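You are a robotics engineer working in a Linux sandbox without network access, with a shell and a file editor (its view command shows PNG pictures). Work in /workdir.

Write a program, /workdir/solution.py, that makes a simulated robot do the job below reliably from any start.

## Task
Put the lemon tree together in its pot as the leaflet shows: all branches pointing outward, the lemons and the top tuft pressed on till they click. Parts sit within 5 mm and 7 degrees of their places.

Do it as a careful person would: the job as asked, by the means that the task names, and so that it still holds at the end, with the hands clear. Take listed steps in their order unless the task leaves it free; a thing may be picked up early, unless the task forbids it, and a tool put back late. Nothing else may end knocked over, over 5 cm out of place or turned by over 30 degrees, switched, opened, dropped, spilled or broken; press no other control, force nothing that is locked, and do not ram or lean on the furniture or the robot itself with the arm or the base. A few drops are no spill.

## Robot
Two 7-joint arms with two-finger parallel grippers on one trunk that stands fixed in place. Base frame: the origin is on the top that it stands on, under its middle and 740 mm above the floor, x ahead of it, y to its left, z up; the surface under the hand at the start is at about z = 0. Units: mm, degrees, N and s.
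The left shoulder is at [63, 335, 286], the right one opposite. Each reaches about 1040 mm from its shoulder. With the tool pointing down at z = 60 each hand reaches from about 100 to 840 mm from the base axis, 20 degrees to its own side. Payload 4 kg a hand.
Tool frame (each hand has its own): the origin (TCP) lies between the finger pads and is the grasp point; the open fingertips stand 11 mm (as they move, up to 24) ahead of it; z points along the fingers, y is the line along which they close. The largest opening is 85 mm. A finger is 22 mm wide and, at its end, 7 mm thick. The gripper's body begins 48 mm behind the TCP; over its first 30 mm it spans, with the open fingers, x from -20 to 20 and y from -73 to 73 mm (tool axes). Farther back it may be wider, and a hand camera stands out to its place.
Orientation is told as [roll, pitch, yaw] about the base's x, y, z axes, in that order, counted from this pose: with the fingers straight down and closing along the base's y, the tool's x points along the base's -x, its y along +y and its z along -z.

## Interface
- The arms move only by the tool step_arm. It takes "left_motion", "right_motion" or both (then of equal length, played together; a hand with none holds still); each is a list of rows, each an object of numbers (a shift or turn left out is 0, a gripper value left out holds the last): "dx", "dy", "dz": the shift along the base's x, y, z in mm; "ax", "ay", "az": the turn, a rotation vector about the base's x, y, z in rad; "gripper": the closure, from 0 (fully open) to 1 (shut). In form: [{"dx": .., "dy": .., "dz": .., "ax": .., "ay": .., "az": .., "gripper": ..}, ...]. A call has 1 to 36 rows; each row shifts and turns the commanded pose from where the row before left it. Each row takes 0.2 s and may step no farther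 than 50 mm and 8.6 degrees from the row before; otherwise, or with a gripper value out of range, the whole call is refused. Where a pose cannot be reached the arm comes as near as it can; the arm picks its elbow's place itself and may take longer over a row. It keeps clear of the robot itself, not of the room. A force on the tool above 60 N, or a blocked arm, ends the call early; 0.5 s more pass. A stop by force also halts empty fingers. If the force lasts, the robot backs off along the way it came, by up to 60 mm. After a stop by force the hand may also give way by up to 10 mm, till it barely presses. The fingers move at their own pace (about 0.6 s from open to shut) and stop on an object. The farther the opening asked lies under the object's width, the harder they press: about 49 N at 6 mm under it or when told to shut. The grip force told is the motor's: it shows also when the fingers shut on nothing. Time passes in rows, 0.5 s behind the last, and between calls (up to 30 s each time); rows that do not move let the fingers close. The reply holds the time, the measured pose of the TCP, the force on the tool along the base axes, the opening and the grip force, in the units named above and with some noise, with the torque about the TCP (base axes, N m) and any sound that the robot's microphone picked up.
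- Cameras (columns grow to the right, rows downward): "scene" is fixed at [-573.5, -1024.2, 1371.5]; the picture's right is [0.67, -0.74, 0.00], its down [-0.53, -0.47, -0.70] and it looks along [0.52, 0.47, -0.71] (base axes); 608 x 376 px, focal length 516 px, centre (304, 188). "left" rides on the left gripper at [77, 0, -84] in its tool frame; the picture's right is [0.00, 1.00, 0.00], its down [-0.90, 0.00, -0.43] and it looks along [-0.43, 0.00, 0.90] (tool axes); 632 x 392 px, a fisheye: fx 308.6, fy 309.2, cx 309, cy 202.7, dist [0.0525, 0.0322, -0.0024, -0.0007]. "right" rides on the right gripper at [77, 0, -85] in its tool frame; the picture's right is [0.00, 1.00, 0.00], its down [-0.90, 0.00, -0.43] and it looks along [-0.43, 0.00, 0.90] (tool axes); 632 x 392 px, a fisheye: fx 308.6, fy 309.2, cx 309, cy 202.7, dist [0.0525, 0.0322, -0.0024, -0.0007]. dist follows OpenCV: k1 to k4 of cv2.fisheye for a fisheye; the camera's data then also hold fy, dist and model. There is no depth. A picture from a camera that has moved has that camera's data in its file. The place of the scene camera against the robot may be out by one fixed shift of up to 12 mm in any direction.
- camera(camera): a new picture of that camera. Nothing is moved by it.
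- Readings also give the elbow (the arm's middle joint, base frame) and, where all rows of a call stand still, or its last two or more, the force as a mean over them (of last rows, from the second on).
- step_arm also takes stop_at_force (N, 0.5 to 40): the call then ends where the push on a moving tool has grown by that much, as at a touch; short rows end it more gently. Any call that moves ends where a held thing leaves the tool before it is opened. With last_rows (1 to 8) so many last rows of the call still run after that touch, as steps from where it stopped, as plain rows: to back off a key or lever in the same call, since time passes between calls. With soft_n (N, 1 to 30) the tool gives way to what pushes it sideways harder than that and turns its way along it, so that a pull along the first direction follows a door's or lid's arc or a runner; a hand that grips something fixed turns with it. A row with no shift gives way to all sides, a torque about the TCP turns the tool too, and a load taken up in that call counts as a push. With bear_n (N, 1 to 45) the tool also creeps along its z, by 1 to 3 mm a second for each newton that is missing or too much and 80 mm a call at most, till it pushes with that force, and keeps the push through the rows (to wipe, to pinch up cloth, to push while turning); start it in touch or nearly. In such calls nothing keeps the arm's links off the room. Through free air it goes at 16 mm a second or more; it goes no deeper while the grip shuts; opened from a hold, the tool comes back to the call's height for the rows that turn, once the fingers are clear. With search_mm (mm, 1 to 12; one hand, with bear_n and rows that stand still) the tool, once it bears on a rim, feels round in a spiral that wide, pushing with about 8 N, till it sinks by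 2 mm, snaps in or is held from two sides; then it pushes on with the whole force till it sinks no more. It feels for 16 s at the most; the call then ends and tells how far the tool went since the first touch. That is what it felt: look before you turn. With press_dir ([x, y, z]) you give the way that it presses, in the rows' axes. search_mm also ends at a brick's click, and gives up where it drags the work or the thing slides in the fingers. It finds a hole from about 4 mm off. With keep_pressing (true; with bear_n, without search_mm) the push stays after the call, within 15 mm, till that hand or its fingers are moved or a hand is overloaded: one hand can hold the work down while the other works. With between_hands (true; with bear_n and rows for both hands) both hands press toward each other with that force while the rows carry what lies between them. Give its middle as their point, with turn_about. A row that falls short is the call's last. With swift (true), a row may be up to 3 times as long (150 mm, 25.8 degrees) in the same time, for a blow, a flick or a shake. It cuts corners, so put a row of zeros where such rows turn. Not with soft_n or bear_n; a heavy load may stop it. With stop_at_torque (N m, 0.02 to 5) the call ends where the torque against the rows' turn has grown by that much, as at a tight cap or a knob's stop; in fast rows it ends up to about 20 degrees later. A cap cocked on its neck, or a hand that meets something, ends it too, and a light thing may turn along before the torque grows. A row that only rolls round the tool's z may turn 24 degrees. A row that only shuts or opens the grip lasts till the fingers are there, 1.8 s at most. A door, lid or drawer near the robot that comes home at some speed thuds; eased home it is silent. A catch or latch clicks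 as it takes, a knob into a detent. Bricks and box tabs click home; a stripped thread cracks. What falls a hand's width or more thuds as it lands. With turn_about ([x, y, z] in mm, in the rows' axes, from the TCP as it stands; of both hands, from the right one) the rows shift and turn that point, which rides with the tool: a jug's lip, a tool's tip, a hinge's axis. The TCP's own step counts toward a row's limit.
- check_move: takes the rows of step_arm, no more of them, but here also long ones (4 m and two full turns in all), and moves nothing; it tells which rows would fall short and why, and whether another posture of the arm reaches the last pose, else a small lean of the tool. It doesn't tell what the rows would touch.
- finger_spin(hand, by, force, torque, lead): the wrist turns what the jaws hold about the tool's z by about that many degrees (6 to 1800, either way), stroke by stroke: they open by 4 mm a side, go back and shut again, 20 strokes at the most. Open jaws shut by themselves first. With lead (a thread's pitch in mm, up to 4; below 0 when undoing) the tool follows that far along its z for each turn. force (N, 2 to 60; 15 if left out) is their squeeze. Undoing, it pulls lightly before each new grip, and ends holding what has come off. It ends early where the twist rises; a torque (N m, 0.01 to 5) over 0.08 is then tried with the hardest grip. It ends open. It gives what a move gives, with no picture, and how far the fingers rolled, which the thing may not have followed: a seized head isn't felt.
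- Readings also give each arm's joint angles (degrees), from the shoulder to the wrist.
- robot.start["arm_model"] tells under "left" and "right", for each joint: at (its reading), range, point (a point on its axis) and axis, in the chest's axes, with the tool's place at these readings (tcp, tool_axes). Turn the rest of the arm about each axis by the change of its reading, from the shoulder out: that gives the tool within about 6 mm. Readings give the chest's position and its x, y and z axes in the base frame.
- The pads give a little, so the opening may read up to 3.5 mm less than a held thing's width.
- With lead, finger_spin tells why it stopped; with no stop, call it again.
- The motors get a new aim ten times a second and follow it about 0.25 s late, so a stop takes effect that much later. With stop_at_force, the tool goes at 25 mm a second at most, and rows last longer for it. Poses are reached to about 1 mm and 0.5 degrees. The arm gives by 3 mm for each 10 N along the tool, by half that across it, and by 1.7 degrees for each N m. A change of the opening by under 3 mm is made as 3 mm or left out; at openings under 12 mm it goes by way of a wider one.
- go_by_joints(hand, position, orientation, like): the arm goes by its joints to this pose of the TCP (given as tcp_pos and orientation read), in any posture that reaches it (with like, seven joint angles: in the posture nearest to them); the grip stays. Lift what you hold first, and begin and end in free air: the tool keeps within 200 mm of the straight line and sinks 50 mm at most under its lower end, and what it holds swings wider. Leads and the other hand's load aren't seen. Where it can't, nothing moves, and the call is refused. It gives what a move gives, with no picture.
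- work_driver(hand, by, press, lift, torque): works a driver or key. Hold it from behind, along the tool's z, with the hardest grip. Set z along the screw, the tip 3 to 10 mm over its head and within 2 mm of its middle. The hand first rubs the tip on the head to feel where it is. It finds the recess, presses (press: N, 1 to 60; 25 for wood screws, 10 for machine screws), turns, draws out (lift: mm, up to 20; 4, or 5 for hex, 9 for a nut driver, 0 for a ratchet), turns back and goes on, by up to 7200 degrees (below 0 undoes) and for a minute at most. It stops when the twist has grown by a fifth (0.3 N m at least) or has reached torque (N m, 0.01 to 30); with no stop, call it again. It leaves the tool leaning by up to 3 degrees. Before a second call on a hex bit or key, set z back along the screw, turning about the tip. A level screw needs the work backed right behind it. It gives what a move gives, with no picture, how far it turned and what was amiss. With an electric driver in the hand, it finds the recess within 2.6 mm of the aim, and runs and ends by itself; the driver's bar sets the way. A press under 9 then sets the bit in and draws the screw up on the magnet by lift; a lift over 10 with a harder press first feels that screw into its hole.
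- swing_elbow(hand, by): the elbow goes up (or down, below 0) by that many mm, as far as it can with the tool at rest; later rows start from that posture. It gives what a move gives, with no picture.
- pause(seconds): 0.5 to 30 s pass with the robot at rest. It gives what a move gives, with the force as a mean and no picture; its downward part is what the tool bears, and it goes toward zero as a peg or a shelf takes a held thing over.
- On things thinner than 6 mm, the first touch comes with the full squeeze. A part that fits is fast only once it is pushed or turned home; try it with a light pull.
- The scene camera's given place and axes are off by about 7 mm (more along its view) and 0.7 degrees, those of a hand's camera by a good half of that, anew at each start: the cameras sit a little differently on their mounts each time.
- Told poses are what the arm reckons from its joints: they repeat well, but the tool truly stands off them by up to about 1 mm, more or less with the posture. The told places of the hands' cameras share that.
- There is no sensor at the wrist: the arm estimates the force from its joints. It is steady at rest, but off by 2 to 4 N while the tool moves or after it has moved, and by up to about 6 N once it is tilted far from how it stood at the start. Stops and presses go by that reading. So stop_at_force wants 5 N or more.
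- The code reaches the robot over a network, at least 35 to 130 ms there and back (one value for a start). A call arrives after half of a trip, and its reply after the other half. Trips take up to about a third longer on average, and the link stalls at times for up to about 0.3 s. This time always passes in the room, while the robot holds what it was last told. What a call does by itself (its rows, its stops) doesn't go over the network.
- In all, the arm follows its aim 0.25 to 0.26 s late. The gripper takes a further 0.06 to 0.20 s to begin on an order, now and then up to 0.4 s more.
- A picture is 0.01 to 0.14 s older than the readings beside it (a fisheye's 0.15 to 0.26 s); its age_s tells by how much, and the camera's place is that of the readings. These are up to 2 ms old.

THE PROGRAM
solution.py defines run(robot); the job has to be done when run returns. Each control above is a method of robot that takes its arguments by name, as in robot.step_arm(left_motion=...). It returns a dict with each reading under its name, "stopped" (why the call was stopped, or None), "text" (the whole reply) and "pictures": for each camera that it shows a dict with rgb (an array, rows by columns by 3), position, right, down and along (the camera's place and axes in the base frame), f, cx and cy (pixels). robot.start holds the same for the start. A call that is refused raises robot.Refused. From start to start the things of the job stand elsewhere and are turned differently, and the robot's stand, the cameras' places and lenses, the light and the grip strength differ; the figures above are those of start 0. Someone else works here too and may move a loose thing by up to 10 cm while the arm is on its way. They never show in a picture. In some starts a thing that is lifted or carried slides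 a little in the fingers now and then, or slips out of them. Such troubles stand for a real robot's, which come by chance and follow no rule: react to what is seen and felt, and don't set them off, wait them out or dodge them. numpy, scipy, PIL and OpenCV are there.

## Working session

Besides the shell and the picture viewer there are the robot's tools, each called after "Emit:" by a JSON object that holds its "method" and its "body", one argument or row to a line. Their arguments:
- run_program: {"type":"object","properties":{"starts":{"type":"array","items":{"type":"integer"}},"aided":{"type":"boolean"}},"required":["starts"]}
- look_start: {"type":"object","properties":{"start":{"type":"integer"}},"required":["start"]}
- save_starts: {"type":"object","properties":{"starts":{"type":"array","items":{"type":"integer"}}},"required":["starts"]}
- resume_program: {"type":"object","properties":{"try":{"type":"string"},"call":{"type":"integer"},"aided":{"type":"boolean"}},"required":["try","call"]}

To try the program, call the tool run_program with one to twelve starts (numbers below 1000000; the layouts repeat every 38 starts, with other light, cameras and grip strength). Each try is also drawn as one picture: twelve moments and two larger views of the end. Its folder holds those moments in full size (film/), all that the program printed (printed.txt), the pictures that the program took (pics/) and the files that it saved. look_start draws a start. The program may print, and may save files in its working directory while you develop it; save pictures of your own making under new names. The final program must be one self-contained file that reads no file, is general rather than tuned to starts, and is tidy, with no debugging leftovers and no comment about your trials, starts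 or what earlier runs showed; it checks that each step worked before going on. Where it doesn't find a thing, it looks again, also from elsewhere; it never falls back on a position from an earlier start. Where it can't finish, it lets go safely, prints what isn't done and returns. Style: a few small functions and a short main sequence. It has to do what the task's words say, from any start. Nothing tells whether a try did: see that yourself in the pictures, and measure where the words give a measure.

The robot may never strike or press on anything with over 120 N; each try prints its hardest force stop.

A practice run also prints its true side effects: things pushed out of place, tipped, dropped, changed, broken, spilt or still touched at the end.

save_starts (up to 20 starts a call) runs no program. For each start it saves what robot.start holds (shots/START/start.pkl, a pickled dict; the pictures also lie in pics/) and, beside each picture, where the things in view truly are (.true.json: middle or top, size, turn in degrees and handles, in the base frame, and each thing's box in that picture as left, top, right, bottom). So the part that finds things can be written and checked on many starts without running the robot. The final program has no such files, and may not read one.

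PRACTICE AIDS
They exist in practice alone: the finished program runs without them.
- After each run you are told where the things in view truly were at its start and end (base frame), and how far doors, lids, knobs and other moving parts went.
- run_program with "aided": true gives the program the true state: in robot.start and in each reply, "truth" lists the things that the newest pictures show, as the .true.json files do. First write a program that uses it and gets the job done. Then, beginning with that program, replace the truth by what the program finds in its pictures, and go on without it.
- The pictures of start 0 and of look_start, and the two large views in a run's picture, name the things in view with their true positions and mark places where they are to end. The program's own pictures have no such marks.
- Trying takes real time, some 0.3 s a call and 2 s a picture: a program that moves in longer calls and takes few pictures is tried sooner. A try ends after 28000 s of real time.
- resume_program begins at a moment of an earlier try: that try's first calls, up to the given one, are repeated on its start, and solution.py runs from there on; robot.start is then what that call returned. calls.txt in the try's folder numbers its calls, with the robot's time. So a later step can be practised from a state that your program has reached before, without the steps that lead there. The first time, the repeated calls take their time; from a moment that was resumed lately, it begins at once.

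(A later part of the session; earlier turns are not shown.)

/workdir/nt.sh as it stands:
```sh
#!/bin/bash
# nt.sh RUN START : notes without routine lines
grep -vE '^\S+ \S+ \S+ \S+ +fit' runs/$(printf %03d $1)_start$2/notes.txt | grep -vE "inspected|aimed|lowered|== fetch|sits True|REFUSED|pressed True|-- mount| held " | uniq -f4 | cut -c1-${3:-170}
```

Emit:
{"method": "run_program", "body": {
  "starts": [6,47,48,12,52,15,92,17,56,19],
  "aided": true
}}

```text
start 6: the program ran to its end; ended at 1925 s after 1104 calls; force stops 0; side effects: none; picture: runs/013_start6/film.png
truly, at the start (base frame, mm): painted pot middle [374.0, -125.0, 40.0], turned -76.0 degrees; thick trunk middle [503.0, -541.0, 17.0], turned 25.0 degrees; thin trunk middle [159.0, -426.0, 21.0], turned 11.0 degrees; long branch middle [199.0, 212.0, 30.0], turned -41.0 degrees; blossom sprig middle [300.0, -512.0, 20.0], turned -12.0 degrees; long branch middle [337.0, 243.0, 37.0], turned 90.0 degrees; blossom sprig middle [194.0, -247.0, 20.0], turned -150.0 degrees; long branch middle [212.0, -5.0, 20.0], turned -176.0 degrees; blossom sprig middle [537.0, -240.0, 20.0], turned 111.0 degrees; long branch middle [466.0, 341.0, 20.0], turned 73.0 degrees; blossom sprig middle [376.0, -266.0, 18.0], turned -112.0 degrees; imitation lemon middle [251.0, 90.0, 61.0], turned -90.0 degrees; imitation lemon middle [337.0, 90.0, 61.0], turned -90.0 degrees; imitation lemon middle [423.0, 90.0, 61.0], turned -90.0 degrees; imitation lemon middle [509.0, 90.0, 61.0], turned -90.0 degrees; leaf tuft middle [490.0, -345.0, 72.0], turned -90.0 degrees
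truly, at the end (base frame, mm): painted pot middle [374.0, -125.0, 40.0], turned -76.0 degrees; thick trunk middle [374.0, -125.0, 96.0], turned 14.0 degrees; thin trunk middle [374.0, -125.0, 198.0], turned 14.0 degrees; long branch middle [356.0, -51.0, 159.0], turned 104.0 degrees; blossom sprig middle [425.0, -155.0, 235.0], turned -31.0 degrees; long branch middle [392.0, -198.0, 159.0], turned -76.0 degrees; blossom sprig middle [323.0, -94.0, 235.0], turned 149.0 degrees; long branch middle [448.0, -106.0, 159.0], turned 14.0 degrees; blossom sprig middle [405.0, -74.0, 235.0], turned 59.0 degrees; long branch middle [301.0, -143.0, 159.0], turned -166.0 degrees; blossom sprig middle [343.0, -176.0, 235.0], turned -121.0 degrees; imitation lemon middle [460.0, -103.0, 205.0], turned -98.0 degrees; imitation lemon middle [353.0, -39.0, 205.0], turned -118.0 degrees; imitation lemon middle [395.0, -210.0, 205.0], turned -153.0 degrees; imitation lemon middle [289.0, -146.0, 205.0], turned 21.0 degrees; leaf tuft middle [370.0, -129.0, 292.0], turned 43.0 degrees
[1104 t=1925 r=2679 c=424] The tree is put together.

start 47: the program ran to its end; ended at 1687 s after 995 calls; force stops 0; side effects: none; picture: runs/013_start47/film.png
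truly, at the start (base frame, mm): painted pot middle [388.0, 176.0, 40.0], turned -47.0 degrees; thick trunk middle [122.0, 122.0, 17.0], turned -157.0 degrees; thin trunk middle [204.0, 121.0, 21.0], turned -117.0 degrees; long branch middle [179.0, 569.0, 37.0], turned 85.0 degrees; blossom sprig middle [153.0, -183.0, 18.0], turned 83.0 degrees; long branch middle [265.0, 562.0, 37.0], turned 85.0 degrees; blossom sprig middle [187.0, 24.0, 20.0], turned -1.0 degrees; long branch middle [351.0, 555.0, 37.0], turned 85.0 degrees; blossom sprig middle [373.0, -189.0, 45.0], turned -90.0 degrees; long branch middle [436.0, 547.0, 37.0], turned 85.0 degrees; blossom sprig middle [619.0, -131.0, 20.0], turned 122.0 degrees; imitation lemon middle [167.0, 417.0, 61.0], turned -95.0 degrees; imitation lemon middle [252.0, 410.0, 61.0], turned -95.0 degrees; imitation lemon middle [338.0, 403.0, 61.0], turned -95.0 degrees; imitation lemon middle [424.0, 395.0, 61.0], turned -95.0 degrees; leaf tuft middle [440.0, -45.0, 72.0], turned -90.0 degrees
truly, at the end (base frame, mm): painted pot middle [388.0, 176.0, 40.0], turned -47.0 degrees; thick trunk middle [388.0, 176.0, 96.0], turned -137.0 degrees; thin trunk middle [388.0, 176.0, 198.0], turned -137.0 degrees; long branch middle [337.0, 232.0, 159.0], turned 133.0 degrees; blossom sprig middle [386.0, 116.0, 235.0], turned -92.0 degrees; long branch middle [440.0, 121.0, 159.0], turned -47.0 degrees; blossom sprig middle [329.0, 178.0, 235.0], turned 178.0 degrees; long branch middle [333.0, 125.0, 159.0], turned -137.0 degrees; blossom sprig middle [390.0, 235.0, 235.0], turned 88.0 degrees; long branch middle [443.0, 228.0, 159.0], turned 43.0 degrees; blossom sprig middle [448.0, 174.0, 235.0], turned -2.0 degrees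; imitation lemon middle [453.0, 236.0, 205.0], turned 152.0 degrees; imitation lemon middle [448.0, 112.0, 205.0], turned 127.0 degrees; imitation lemon middle [328.0, 241.0, 205.0], turned -133.0 degrees; imitation lemon middle [324.0, 116.0, 205.0], turned -127.0 degrees; leaf tuft middle [390.0, 171.0, 292.0], turned 108.0 degrees
[995 t=1687 r=2306 c=289] The tree is put together.

start 48: the program ran to its end; ended at 1703 s after 974 calls; force stops 0; side effects: none; picture: runs/013_start48/film.png
truly, at the start (base frame, mm): painted pot middle [382.0, 62.0, 40.0], turned -1.0 degrees; thick trunk middle [226.0, -141.0, 17.0], turned -54.0 degrees; thin trunk middle [571.0, -84.0, 21.0], turned 128.0 degrees; long branch middle [222.0, 27.0, 20.0], turned -61.0 degrees; blossom sprig middle [217.0, -262.0, 20.0], turned -97.0 degrees; long branch middle [327.0, 364.0, 37.0], turned 101.0 degrees; blossom sprig middle [201.0, -393.0, 20.0], turned -16.0 degrees; long branch middle [411.0, 380.0, 37.0], turned 101.0 degrees; blossom sprig middle [364.0, -425.0, 20.0], turned 95.0 degrees; long branch middle [496.0, 396.0, 37.0], turned 101.0 degrees; blossom sprig middle [483.0, -453.0, 20.0], turned -85.0 degrees; imitation lemon middle [271.0, 198.0, 61.0], turned -79.0 degrees; imitation lemon middle [355.0, 214.0, 61.0], turned -79.0 degrees; imitation lemon middle [440.0, 230.0, 61.0], turned -79.0 degrees; imitation lemon middle [524.0, 246.0, 61.0], turned -79.0 degrees; leaf tuft middle [565.0, -179.0, 72.0], turned -94.0 degrees
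truly, at the end (base frame, mm): painted pot middle [382.0, 62.0, 40.0], turned -1.0 degrees; thick trunk middle [382.0, 63.0, 96.0], turned 90.0 degrees; thin trunk middle [382.0, 63.0, 198.0], turned 180.0 degrees; long branch middle [307.0, 63.0, 159.0], turned 180.0 degrees; blossom sprig middle [424.0, 105.0, 235.0], turned 45.0 degrees; long branch middle [383.0, 138.0, 159.0], turned 90.0 degrees; blossom sprig middle [340.0, 21.0, 235.0], turned -135.0 degrees; long branch middle [382.0, -13.0, 159.0], turned -90.0 degrees; blossom sprig middle [341.0, 106.0, 235.0], turned 135.0 degrees; long branch middle [458.0, 62.0, 159.0], turned 0.0 degrees; blossom sprig middle [424.0, 20.0, 235.0], turned -45.0 degrees; imitation lemon middle [294.0, 63.0, 205.0], turned -176.0 degrees; imitation lemon middle [470.0, 62.0, 205.0], turned 23.0 degrees; imitation lemon middle [383.0, 151.0, 205.0], turned 119.0 degrees; imitation lemon middle [382.0, -26.0, 205.0], turned -103.0 degrees; leaf tuft middle [382.0, 58.0, 292.0], turned 90.0 degrees
[974 t=1703 r=2387 c=376] The tree is put together.

start 12: the program ran to its end; ended at 1764 s after 1050 calls; force stops 0; side effects: none; picture: runs/013_start12/film.png
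truly, at the start (base frame, mm): painted pot middle [239.0, -200.0, 40.0], turned -121.0 degrees; thick trunk middle [487.0, -266.0, 17.0], turned -96.0 degrees; thin trunk middle [162.0, -355.0, 21.0], turned 166.0 degrees; long branch middle [134.0, 7.0, 20.0], turned 98.0 degrees; blossom sprig middle [115.0, -466.0, 20.0], turned -179.0 degrees; long branch middle [337.0, 143.0, 37.0], turned 90.0 degrees; blossom sprig middle [596.0, -318.0, 20.0], turned 78.0 degrees; long branch middle [423.0, 143.0, 37.0], turned 90.0 degrees; blossom sprig middle [466.0, -682.0, 20.0], turned -39.0 degrees; long branch middle [509.0, 143.0, 37.0], turned 90.0 degrees; blossom sprig middle [673.0, -487.0, 20.0], turned -81.0 degrees; imitation lemon middle [251.0, -10.0, 61.0], turned -90.0 degrees; imitation lemon middle [337.0, -10.0, 61.0], turned -90.0 degrees; imitation lemon middle [423.0, -10.0, 61.0], turned -90.0 degrees; imitation lemon middle [509.0, -10.0, 61.0], turned -90.0 degrees; leaf tuft middle [462.0, -376.0, 72.0], turned -94.0 degrees
truly, at the end (base frame, mm): painted pot middle [239.0, -200.0, 40.0], turned -121.0 degrees; thick trunk middle [239.0, -200.0, 96.0], turned -31.0 degrees; thin trunk middle [238.0, -200.0, 198.0], turned -121.0 degrees; long branch middle [200.0, -265.0, 159.0], turned -121.0 degrees; blossom sprig middle [181.0, -215.0, 235.0], turned -166.0 degrees; long branch middle [174.0, -161.0, 159.0], turned 149.0 degrees; blossom sprig middle [296.0, -186.0, 235.0], turned 14.0 degrees; long branch middle [278.0, -135.0, 159.0], turned 59.0 degrees; blossom sprig middle [224.0, -142.0, 235.0], turned 104.0 degrees; long branch middle [303.0, -239.0, 159.0], turned -31.0 degrees; blossom sprig middle [253.0, -258.0, 235.0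], turned -76.0 degrees; imitation lemon middle [284.0, -124.0, 205.0], turned 23.0 degrees; imitation lemon middle [163.0, -154.0, 205.0], turned 157.0 degrees; imitation lemon middle [314.0, -245.0, 205.0], turned -113.0 degrees; imitation lemon middle [193.0, -276.0, 205.0], turned -10.0 degrees; leaf tuft middle [239.0, -195.0, 292.0], turned -91.0 degrees
[1050 t=1764 r=2514 c=367] The tree is put together.

start 52: the program ran to its end; ended at 1761 s after 966 calls; force stops 0; side effects: none; picture: runs/013_start52/film.png
truly, at the start (base frame, mm): painted pot middle [462.0, -53.0, 40.0], turned -158.0 degrees; thick trunk middle [204.0, -207.0, 17.0], turned 71.0 degrees; thin trunk middle [175.0, -382.0, 21.0], turned 154.0 degrees; long branch middle [253.0, -57.0, 20.0], turned -104.0 degrees; blossom sprig middle [406.0, -503.0, 20.0], turned -31.0 degrees; long branch middle [265.0, 266.0, 37.0], turned 103.0 degrees; blossom sprig middle [381.0, -314.0, 36.0], turned -57.0 degrees; long branch middle [348.0, 285.0, 37.0], turned 103.0 degrees; blossom sprig middle [707.0, -294.0, 20.0], turned 132.0 degrees; long branch middle [432.0, 305.0, 37.0], turned 103.0 degrees; blossom sprig middle [594.0, -176.0, 20.0], turned 88.0 degrees; imitation lemon middle [216.0, 98.0, 61.0], turned -77.0 degrees; imitation lemon middle [300.0, 117.0, 61.0], turned -77.0 degrees; imitation lemon middle [383.0, 137.0, 61.0], turned -77.0 degrees; imitation lemon middle [467.0, 156.0, 61.0], turned -77.0 degrees; leaf tuft middle [490.0, -345.0, 72.0], turned -90.0 degrees
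truly, at the end (base frame, mm): painted pot middle [462.0, -53.0, 40.0], turned -158.0 degrees; thick trunk middle [463.0, -53.0, 96.0], turned 22.0 degrees; thin trunk middle [463.0, -53.0, 198.0], turned 112.0 degrees; long branch middle [533.0, -25.0, 159.0], turned 22.0 degrees; blossom sprig middle [408.0, -30.0, 235.0], turned 157.0 degrees; long branch middle [393.0, -82.0, 159.0], turned -158.0 degrees; blossom sprig middle [517.0, -77.0, 235.0], turned -23.0 degrees; long branch middle [491.0, -123.0, 159.0], turned -68.0 degrees; blossom sprig middle [440.0, -108.0, 235.0], turned -113.0 degrees; long branch middle [434.0, 17.0, 159.0], turned 112.0 degrees; blossom sprig middle [485.0, 2.0, 235.0], turned 67.0 degrees; imitation lemon middle [544.0, -20.0, 205.0], turned 11.0 degrees; imitation lemon middle [496.0, -135.0, 205.0], turned 147.0 degrees; imitation lemon middle [429.0, 28.0, 205.0], turned -44.0 degrees; imitation lemon middle [381.0, -87.0, 205.0], turned 32.0 degrees; leaf tuft middle [468.0, -51.0, 292.0], turned -157.0 degrees
[966 t=1761 r=2574 c=424] The tree is put together.

start 15: the program ran to its end; ended at 1780 s after 1030 calls; force stops 0; side effects: none; picture: runs/013_start15/film.png
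truly, at the start (base frame, mm): painted pot middle [480.0, -190.0, 40.0], turned -16.0 degrees; thick trunk middle [274.0, -128.0, 17.0], turned 174.0 degrees; thin trunk middle [284.0, -591.0, 21.0], turned 107.0 degrees; long branch middle [86.0, 171.0, 20.0], turned 73.0 degrees; blossom sprig middle [222.0, -541.0, 27.0], turned 17.0 degrees; long branch middle [402.0, -25.0, 20.0], turned -27.0 degrees; blossom sprig middle [336.0, -487.0, 45.0], turned -90.0 degrees; long branch middle [249.0, 316.0, 20.0], turned -34.0 degrees; blossom sprig middle [256.0, -248.0, 20.0], turned 180.0 degrees; long branch middle [509.0, 243.0, 37.0], turned 90.0 degrees; blossom sprig middle [361.0, -517.0, 18.0], turned -144.0 degrees; imitation lemon middle [251.0, 90.0, 61.0], turned -90.0 degrees; imitation lemon middle [337.0, 90.0, 61.0], turned -90.0 degrees; imitation lemon middle [423.0, 90.0, 61.0], turned -90.0 degrees; imitation lemon middle [509.0, 90.0, 61.0], turned -90.0 degrees; leaf tuft middle [488.0, -343.0, 72.0], turned -90.0 degrees
truly, at the end (base frame, mm): painted pot middle [480.0, -190.0, 40.0], turned -16.0 degrees; thick trunk middle [480.0, -190.0, 96.0], turned 164.0 degrees; thin trunk middle [481.0, -190.0, 198.0], turned 164.0 degrees; long branch middle [502.0, -117.0, 159.0], turned 74.0 degrees; blossom sprig middle [533.0, -161.0, 235.0], turned 29.0 degrees; long branch middle [408.0, -169.0, 159.0], turned 164.0 degrees; blossom sprig middle [452.0, -138.0, 235.0], turned 119.0 degrees; long branch middle [553.0, -211.0, 159.0], turned -16.0 degrees; blossom sprig middle [428.0, -218.0, 235.0], turned -151.0 degrees; long branch middle [459.0, -263.0, 159.0], turned -106.0 degrees; blossom sprig middle [509.0, -242.0, 235.0],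 turned -61.0 degrees; imitation lemon middle [456.0, -275.0, 205.0], turned 98.0 degrees; imitation lemon middle [505.0, -105.0, 205.0], turned -41.0 degrees; imitation lemon middle [565.0, -215.0, 205.0], turned -177.0 degrees; imitation lemon middle [396.0, -165.0, 205.0], turned -159.0 degrees; leaf tuft middle [485.0, -186.0, 292.0], turned -136.0 degrees
[1030 t=1780 r=2475 c=351] The tree is put together.

start 92: the program ran to its end; ended at 1920 s after 1066 calls; force stops 0; side effects: none; picture: runs/013_start92/film.png
truly, at the start (base frame, mm): painted pot middle [329.0, -35.0, 40.0], turned -99.0 degrees; thick trunk middle [207.0, 40.0, 17.0], turned 70.0 degrees; thin trunk middle [460.0, -96.0, 21.0], turned 5.0 degrees; long branch middle [12.0, 161.0, 20.0], turned -25.0 degrees; blossom sprig middle [316.0, -374.0, 37.0], turned 84.0 degrees; long branch middle [290.0, 293.0, 37.0], turned 92.0 degrees; blossom sprig middle [388.0, -477.0, 20.0], turned 175.0 degrees; long branch middle [376.0, 296.0, 37.0], turned 92.0 degrees; blossom sprig middle [457.0, -182.0, 20.0], turned -174.0 degrees; long branch middle [462.0, 299.0, 37.0], turned 92.0 degrees; blossom sprig middle [151.0, -474.0, 20.0], turned -172.0 degrees; imitation lemon middle [209.0, 138.0, 61.0], turned -88.0 degrees; imitation lemon middle [295.0, 141.0, 61.0], turned -88.0 degrees; imitation lemon middle [381.0, 144.0, 61.0], turned -88.0 degrees; imitation lemon middle [467.0, 147.0, 61.0], turned -88.0 degrees; leaf tuft middle [440.0, -295.0, 72.0], turned -90.0 degrees
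truly, at the end (base frame, mm): painted pot middle [329.0, -35.0, 40.0], turned -99.0 degrees; thick trunk middle [329.0, -35.0, 96.0], turned -99.0 degrees; thin trunk middle [330.0, -35.0, 198.0], turned -99.0 degrees; long branch middle [255.0, -23.0, 159.0], turned 171.0 degrees; blossom sprig middle [294.0, 13.0, 235.0], turned 126.0 degrees; long branch middle [318.0, -110.0, 159.0], turned -99.0 degrees; blossom sprig middle [365.0, -83.0, 235.0], turned -54.0 degrees; long branch middle [404.0, -47.0, 159.0], turned -9.0 degrees; blossom sprig middle [281.0, -70.0, 235.0], turned -144.0 degrees; long branch middle [341.0, 40.0, 159.0], turned 81.0 degrees; blossom sprig middle [377.0, 1.0, 235.0], turned 36.0 degrees; imitation lemon middle [316.0, -122.0, 205.0], turned -88.0 degrees; imitation lemon middle [242.0, -21.0, 205.0], turned 116.0 degrees; imitation lemon middle [417.0, -49.0, 205.0], turned -22.0 degrees; imitation lemon middle [343.0, 52.0, 205.0], turned 58.0 degrees; leaf tuft middle [333.0, -31.0, 292.0], turned -127.0 degrees
[1066 t=1920 r=2700 c=443] The tree is put together.

start 17: the program ran to its end; ended at 1766 s after 977 calls; force stops 0; side effects: none; picture: runs/013_start17/film.png
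truly, at the start (base frame, mm): painted pot middle [436.0, 93.0, 40.0], turned 110.0 degrees; thick trunk middle [573.0, 19.0, 17.0], turned -11.0 degrees; thin trunk middle [436.0, -374.0, 21.0], turned -140.0 degrees; long branch middle [250.0, 454.0, 37.0], turned 91.0 degrees; blossom sprig middle [181.0, -23.0, 20.0], turned 149.0 degrees; long branch middle [336.0, 457.0, 37.0], turned 91.0 degrees; blossom sprig middle [121.0, -180.0, 20.0], turned 136.0 degrees; long branch middle [174.0, 171.0, 20.0], turned -95.0 degrees; blossom sprig middle [322.0, -51.0, 20.0], turned -174.0 degrees; long branch middle [468.0, 496.0, 20.0], turned 17.0 degrees; blossom sprig middle [392.0, -236.0, 37.0], turned 54.0 degrees; imitation lemon middle [253.0, 302.0, 61.0], turned -89.0 degrees; imitation lemon middle [339.0, 304.0, 61.0], turned -89.0 degrees; imitation lemon middle [425.0, 306.0, 61.0], turned -89.0 degrees; imitation lemon middle [511.0, 308.0, 61.0], turned -89.0 degrees; leaf tuft middle [490.0, -145.0, 72.0], turned -90.0 degrees
truly, at the end (base frame, mm): painted pot middle [436.0, 93.0, 40.0], turned 110.0 degrees; thick trunk middle [436.0, 92.0, 96.0], turned -160.0 degrees; thin trunk middle [436.0, 92.0, 198.0], turned 110.0 degrees; long branch middle [410.0, 164.0, 159.0], turned 110.0 degrees; blossom sprig middle [490.0, 67.0, 235.0], turned -25.0 degrees; long branch middle [507.0, 118.0, 159.0], turned 20.0 degrees; blossom sprig middle [461.0, 146.0, 235.0], turned 65.0 degrees; long branch middle [462.0, 21.0, 159.0], turned -70.0 degrees; blossom sprig middle [382.0, 117.0, 235.0], turned 155.0 degrees; long branch middle [365.0, 66.0, 159.0], turned -160.0 degrees; blossom sprig middle [411.0, 39.0, 235.0], turned -115.0 degrees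; imitation lemon middle [353.0, 62.0, 205.0], turned 167.0 degrees; imitation lemon middle [519.0, 123.0, 205.0], turned -135.0 degrees; imitation lemon middle [406.0, 175.0, 205.0], turned 87.0 degrees; imitation lemon middle [466.0, 10.0, 205.0], turned -65.0 degrees; leaf tuft middle [434.0, 97.0, 292.0], turned -71.0 degrees
[977 t=1766 r=2603 c=464] The tree is put together.

start 56: the program ran to its end; ended at 1818 s after 1075 calls; force stops 0; side effects: none; picture: runs/013_start56/film.png
truly, at the start (base frame, mm): painted pot middle [339.0, 254.0, 40.0], turned -67.0 degrees; thick trunk middle [359.0, -250.0, 17.0], turned -156.0 degrees; thin trunk middle [228.0, 30.0, 20.0], turned 89.0 degrees; long branch middle [181.0, 596.0, 37.0], turned 87.0 degrees; blossom sprig middle [152.0, -133.0, 20.0], turned 106.0 degrees; long branch middle [267.0, 591.0, 37.0], turned 87.0 degrees; blossom sprig middle [112.0, 184.0, 20.0], turned 17.0 degrees; long branch middle [353.0, 586.0, 37.0], turned 87.0 degrees; blossom sprig middle [469.0, -141.0, 20.0], turned -11.0 degrees; long branch middle [439.0, 581.0, 37.0], turned 87.0 degrees; blossom sprig middle [599.0, 200.0, 20.0], turned -179.0 degrees; imitation lemon middle [172.0, 444.0, 61.0], turned -93.0 degrees; imitation lemon middle [258.0, 439.0, 61.0], turned -93.0 degrees; imitation lemon middle [344.0, 434.0, 61.0], turned -93.0 degrees; imitation lemon middle [430.0, 429.0, 61.0], turned -93.0 degrees; leaf tuft middle [578.0, 68.0, 72.0], turned -97.0 degrees
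truly, at the end (base frame, mm): painted pot middle [339.0, 254.0, 40.0], turned -67.0 degrees; thick trunk middle [339.0, 254.0, 96.0], turned -157.0 degrees; thin trunk middle [339.0, 254.0, 198.0], turned 113.0 degrees; long branch middle [269.0, 224.0, 159.0], turned -157.0 degrees; blossom sprig middle [317.0, 199.0, 235.0], turned -112.0 degrees; long branch middle [408.0, 284.0, 159.0], turned 23.0 degrees; blossom sprig middle [361.0, 309.0, 235.0], turned 68.0 degrees; long branch middle [369.0, 185.0, 159.0], turned -67.0 degrees; blossom sprig middle [284.0, 276.0, 235.0], turned 158.0 degrees; long branch middle [309.0, 324.0, 159.0], turned 113.0 degrees; blossom sprig middle [394.0, 232.0, 235.0], turned -22.0 degrees; imitation lemon middle [258.0, 219.0, 205.0], turned -54.0 degrees; imitation lemon middle [304.0, 335.0, 205.0], turned 161.0 degrees; imitation lemon middle [374.0, 173.0, 205.0], turned -16.0 degrees; imitation lemon middle [420.0, 289.0, 205.0], turned -106.0 degrees; leaf tuft middle [334.0, 254.0, 292.0], turned -4.0 degrees
[1075 t=1818 r=2515 c=395] The tree is put together.

start 19: the program ran to its end; ended at 1833 s after 1041 calls; force stops 0; side effects: none; picture: runs/013_start19/film.png
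truly, at the start (base frame, mm): painted pot middle [385.0, 132.0, 40.0], turned 0.0 degrees; thick trunk middle [502.0, 197.0, 17.0], turned 14.0 degrees; thin trunk middle [592.0, -119.0, 21.0], turned 149.0 degrees; long branch middle [134.0, 170.0, 20.0], turned -106.0 degrees; blossom sprig middle [104.0, -188.0, 20.0], turned 5.0 degrees; long branch middle [198.0, 649.0, 20.0], turned 23.0 degrees; blossom sprig middle [285.0, -211.0, 20.0], turned -16.0 degrees; long branch middle [406.0, 483.0, 37.0], turned 99.0 degrees; blossom sprig middle [315.0, 13.0, 18.0], turned -20.0 degrees; long branch middle [491.0, 496.0, 37.0], turned 99.0 degrees; blossom sprig middle [513.0, 58.0, 20.0], turned 21.0 degrees; imitation lemon middle [259.0, 306.0, 61.0], turned -81.0 degrees; imitation lemon middle [344.0, 319.0, 61.0], turned -81.0 degrees; imitation lemon middle [429.0, 332.0, 61.0], turned -81.0 degrees; imitation lemon middle [514.0, 345.0, 61.0], turned -81.0 degrees; leaf tuft middle [490.0, -45.0, 72.0], turned -90.0 degrees
truly, at the end (base frame, mm): painted pot middle [387.0, 132.0, 40.0], turned 3.0 degrees; thick trunk middle [387.0, 133.0, 96.0], turned -177.0 degrees; thin trunk middle [388.0, 133.0, 198.0], turned 3.0 degrees; long branch middle [463.0, 136.0, 159.0], turned 3.0 degrees; blossom sprig middle [347.0, 89.0, 235.0], turned -132.0 degrees; long branch middle [384.0, 208.0, 159.0], turned 93.0 degrees; blossom sprig middle [343.0, 173.0, 235.0], turned 138.0 degrees; long branch middle [312.0, 129.0, 159.0], turned -177.0 degrees; blossom sprig middle [427.0, 177.0, 235.0], turned 48.0 degrees; long branch middle [391.0, 57.0, 159.0], turned -87.0 degrees; blossom sprig middle [431.0, 93.0, 235.0], turned -42.0 degrees; imitation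 lemon middle [475.0, 137.0, 205.0], turned 86.0 degrees; imitation lemon middle [299.0, 129.0, 205.0], turned -177.0 degrees; imitation lemon middle [391.0, 44.0, 205.0], turned -81.0 degrees; imitation lemon middle [383.0, 221.0, 205.0], turned -156.0 degrees; leaf tuft middle [388.0, 128.0, 292.0], turned 93.0 degrees
[1041 t=1833 r=2666 c=441] The tree is put together.
```

```bash
cd /workdir
cp -r src tmp/src_013; sed -i 's/| uniq -f4 |/| uniq -c -f4 |/; s/|-- mount|/|-- mount|-- pass|== check|unseen \\[\\]|/' nt.sh; sort -n tmp/mem.txt | tail -1; for s in 6 47 48 12 52 15 92 17 56 19; do echo "#### $s"; ./nt.sh 13 $s | grep -v "put together"; done; ls runs/013_start19 runs/013_start19/film
```

```text
2499
#### 6
      1 [108 t=186 r=291 c=50]   NO OBSERVER
      1 [123 t=208 r=343 c=60] shut in [('sprig', array([ 365., -262.,   19.]))]
      1 [148 t=274 r=396 c=66] -- put down left
      3 [187 t=350 r=491 c=85]   NO OBSERVER
      1 [762 t=1328 r=1782 c=268] Trying again, as the sprig did not go in.
      1 [957 t=1658 r=2275 c=360]   NO OBSERVER
      1 [966 t=1676 r=2307 c=361] Trying again, as the sprig did not go in.
      2 [989 t=1712 r=2381 c=374]   NO OBSERVER
#### 47
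#### 48
      2 [220 t=387 r=537 c=93]   NO OBSERVER
#### 12
      1 [133 t=220 r=366 c=58] shut in [('branch', array([133.,  10.,  24.]))]
      2 [368 t=626 r=800 c=115]   NO OBSERVER
      1 [603 t=1032 r=1414 c=213] Trying again, as no clear way for the left arm.
      1 [782 t=1324 r=1855 c=270] Trying again, as the sprig did not go in.
#### 52
      3 [212 t=386 r=583 c=107]   NO OBSERVER
      1 [684 t=1244 r=1766 c=289] Trying again, as the tuft does not show between the fingers.
      3 [687 t=1247 r=1795 c=298]   NO OBSERVER
      1 [694 t=1292 r=1882 c=327] Trying again, as the tuft does not show between the fingers.
#### 15
      2 [329 t=562 r=723 c=108]   NO OBSERVER
#### 92
      1 [140 t=275 r=425 c=87] Trying again, as no place to look from.
      1 [420 t=763 r=971 c=166] Trying again, as the lemon is not where it was.
      1 [420 t=763 r=971 c=166] -- search near lemon [295. 141.  59.]
      1 [809 t=1433 r=1987 c=322] Trying again, as the sprig is not where it was.
      1 [809 t=1433 r=1987 c=322] -- search near sprig [ 319. -378.   53.]
#### 17
      2 [224 t=367 r=559 c=93]   NO OBSERVER
      1 [773 t=1332 r=1934 c=323] Trying again, as no place to look from.
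      2 [797 t=1394 r=2030 c=348]   NO OBSERVER
#### 56
      1 [355 t=582 r=787 c=125] Trying again, as the lemon is not where it was.
      1 [355 t=582 r=787 c=125] -- search near lemon [428. 426.  59.]
      1 [497 t=807 r=1055 c=167] Trying again, as the lemon is not where it was.
      1 [497 t=807 r=1055 c=167] -- search near lemon [171. 443.  59.]
      1 [579 t=943 r=1271 c=200] Trying again, as no clear way for the right arm.
      1 [774 t=1259 r=1739 c=256] Trying again, as the sprig slipped out.
      1 [774 t=1259 r=1739 c=256] -- search near sprig [573. 170. 192.]
      2 [816 t=1350 r=1868 c=287]   NO OBSERVER
      1 [836 t=1389 r=1935 c=299]  sits False [ 2.5 -5.  -0.9] 1.0d truth d=[-0.5 -0.6 -2.9] tilt 4/1
#### 19
      2 [110 t=201 r=382 c=74]   NO OBSERVER
      1 [271 t=507 r=729 c=131]   SEARCH ['the left tool went since the first touch: [-2.0, -4.2, -2.5]']
      3 [371 t=665 r=928 c=175]   NO OBSERVER
      1 [842 t=1507 r=2203 c=371] Trying again, as no clear way for the left arm.
runs/013_start19:
calls.txt
film
film.png
fits.pkl
log.pkl
notes.txt
pics
printed.txt
shots.pkl
solution.py
states.pkl

runs/013_start19/film:
00_0s.png
01_39s.png
02_100s.png
03_181s.png
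04_274s.png
05_436s.png
06_599s.png
07_935s.png
08_1091s.png
09_1281s.png
10_1581s.png
11_1833s.png
```

View /workdir/runs/013_start19/film.png

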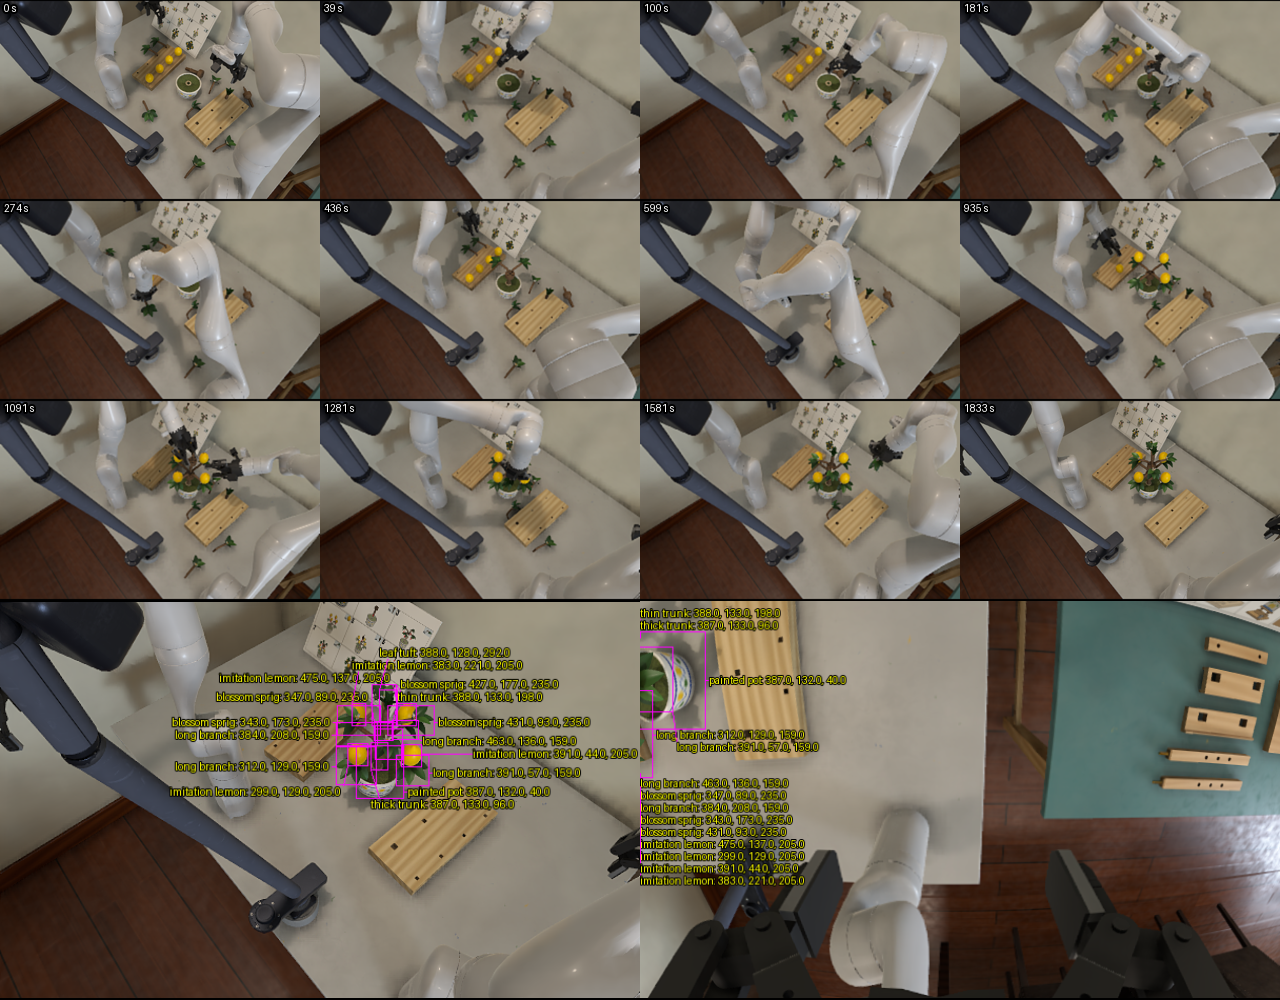

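```bash
cd /workdir && ls && wc -l src/*.py && ls runs | tail -30
```

```text
build.py
dv.py
e1.py
e2.py
e3.py
ed.py
exp
g1.py
g2.py
g3.py
g4.py
g5.py
g6.py
g7.py
g8.py
g9.py
geo.py
mont.py
mount0.pkl
nt.sh
pics
rs.py
runs
shots
showlog.py
sim.py
solution.py
src
start0
t1.py
t10.py
t11.py
t12.py
t13.py
t14.py
t15.py
t16.py
t2.py
t20.py
t21.py
t22.py
t23.py
t24.py
t25.py
t3.py
t30.py
t31.py
t32.py
t33.py
t34.py
t35.py
t36.py
t37.py
t38.py
t39.py
t4.py
t40.py
t41.py
t42.py
t43.py
t44.py
t45.py
t46.py
t47.py
t48.py
t49.py
t5.py
t50.py
t51.py
t6.py
t7.py
t8.py
t9.py
tmp
v
vf.py
    96 src/s00_geom.py
    74 src/s10_kin.py
   136 src/s15_shape.py
    65 src/s20_view.py
   150 src/s25_fit.py
    89 src/s30_parts.py
   201 src/s35_body.py
   190 src/s40_cell.py
    42 src/s45_colour.py
   205 src/s55_find.py
   144 src/s60_look.py
   282 src/s65_plan.py
   173 src/s70_act.py
   133 src/s75_mount.py
    56 src/s80_search.py
   130 src/s90_main.py
  2166 total
008_start7
008_start9
009_start0
009_start7
009_start9
010_start0
011_start0
011_start11
011_start13
011_start2
011_start6
011_start9
012_start13
012_start39
012_start4
012_start41
012_start43
012_start6
012_start8
012_start83
013_start12
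013_start15
013_start17
013_start19
013_start47
013_start48
013_start52
013_start56
013_start6
013_start92
```

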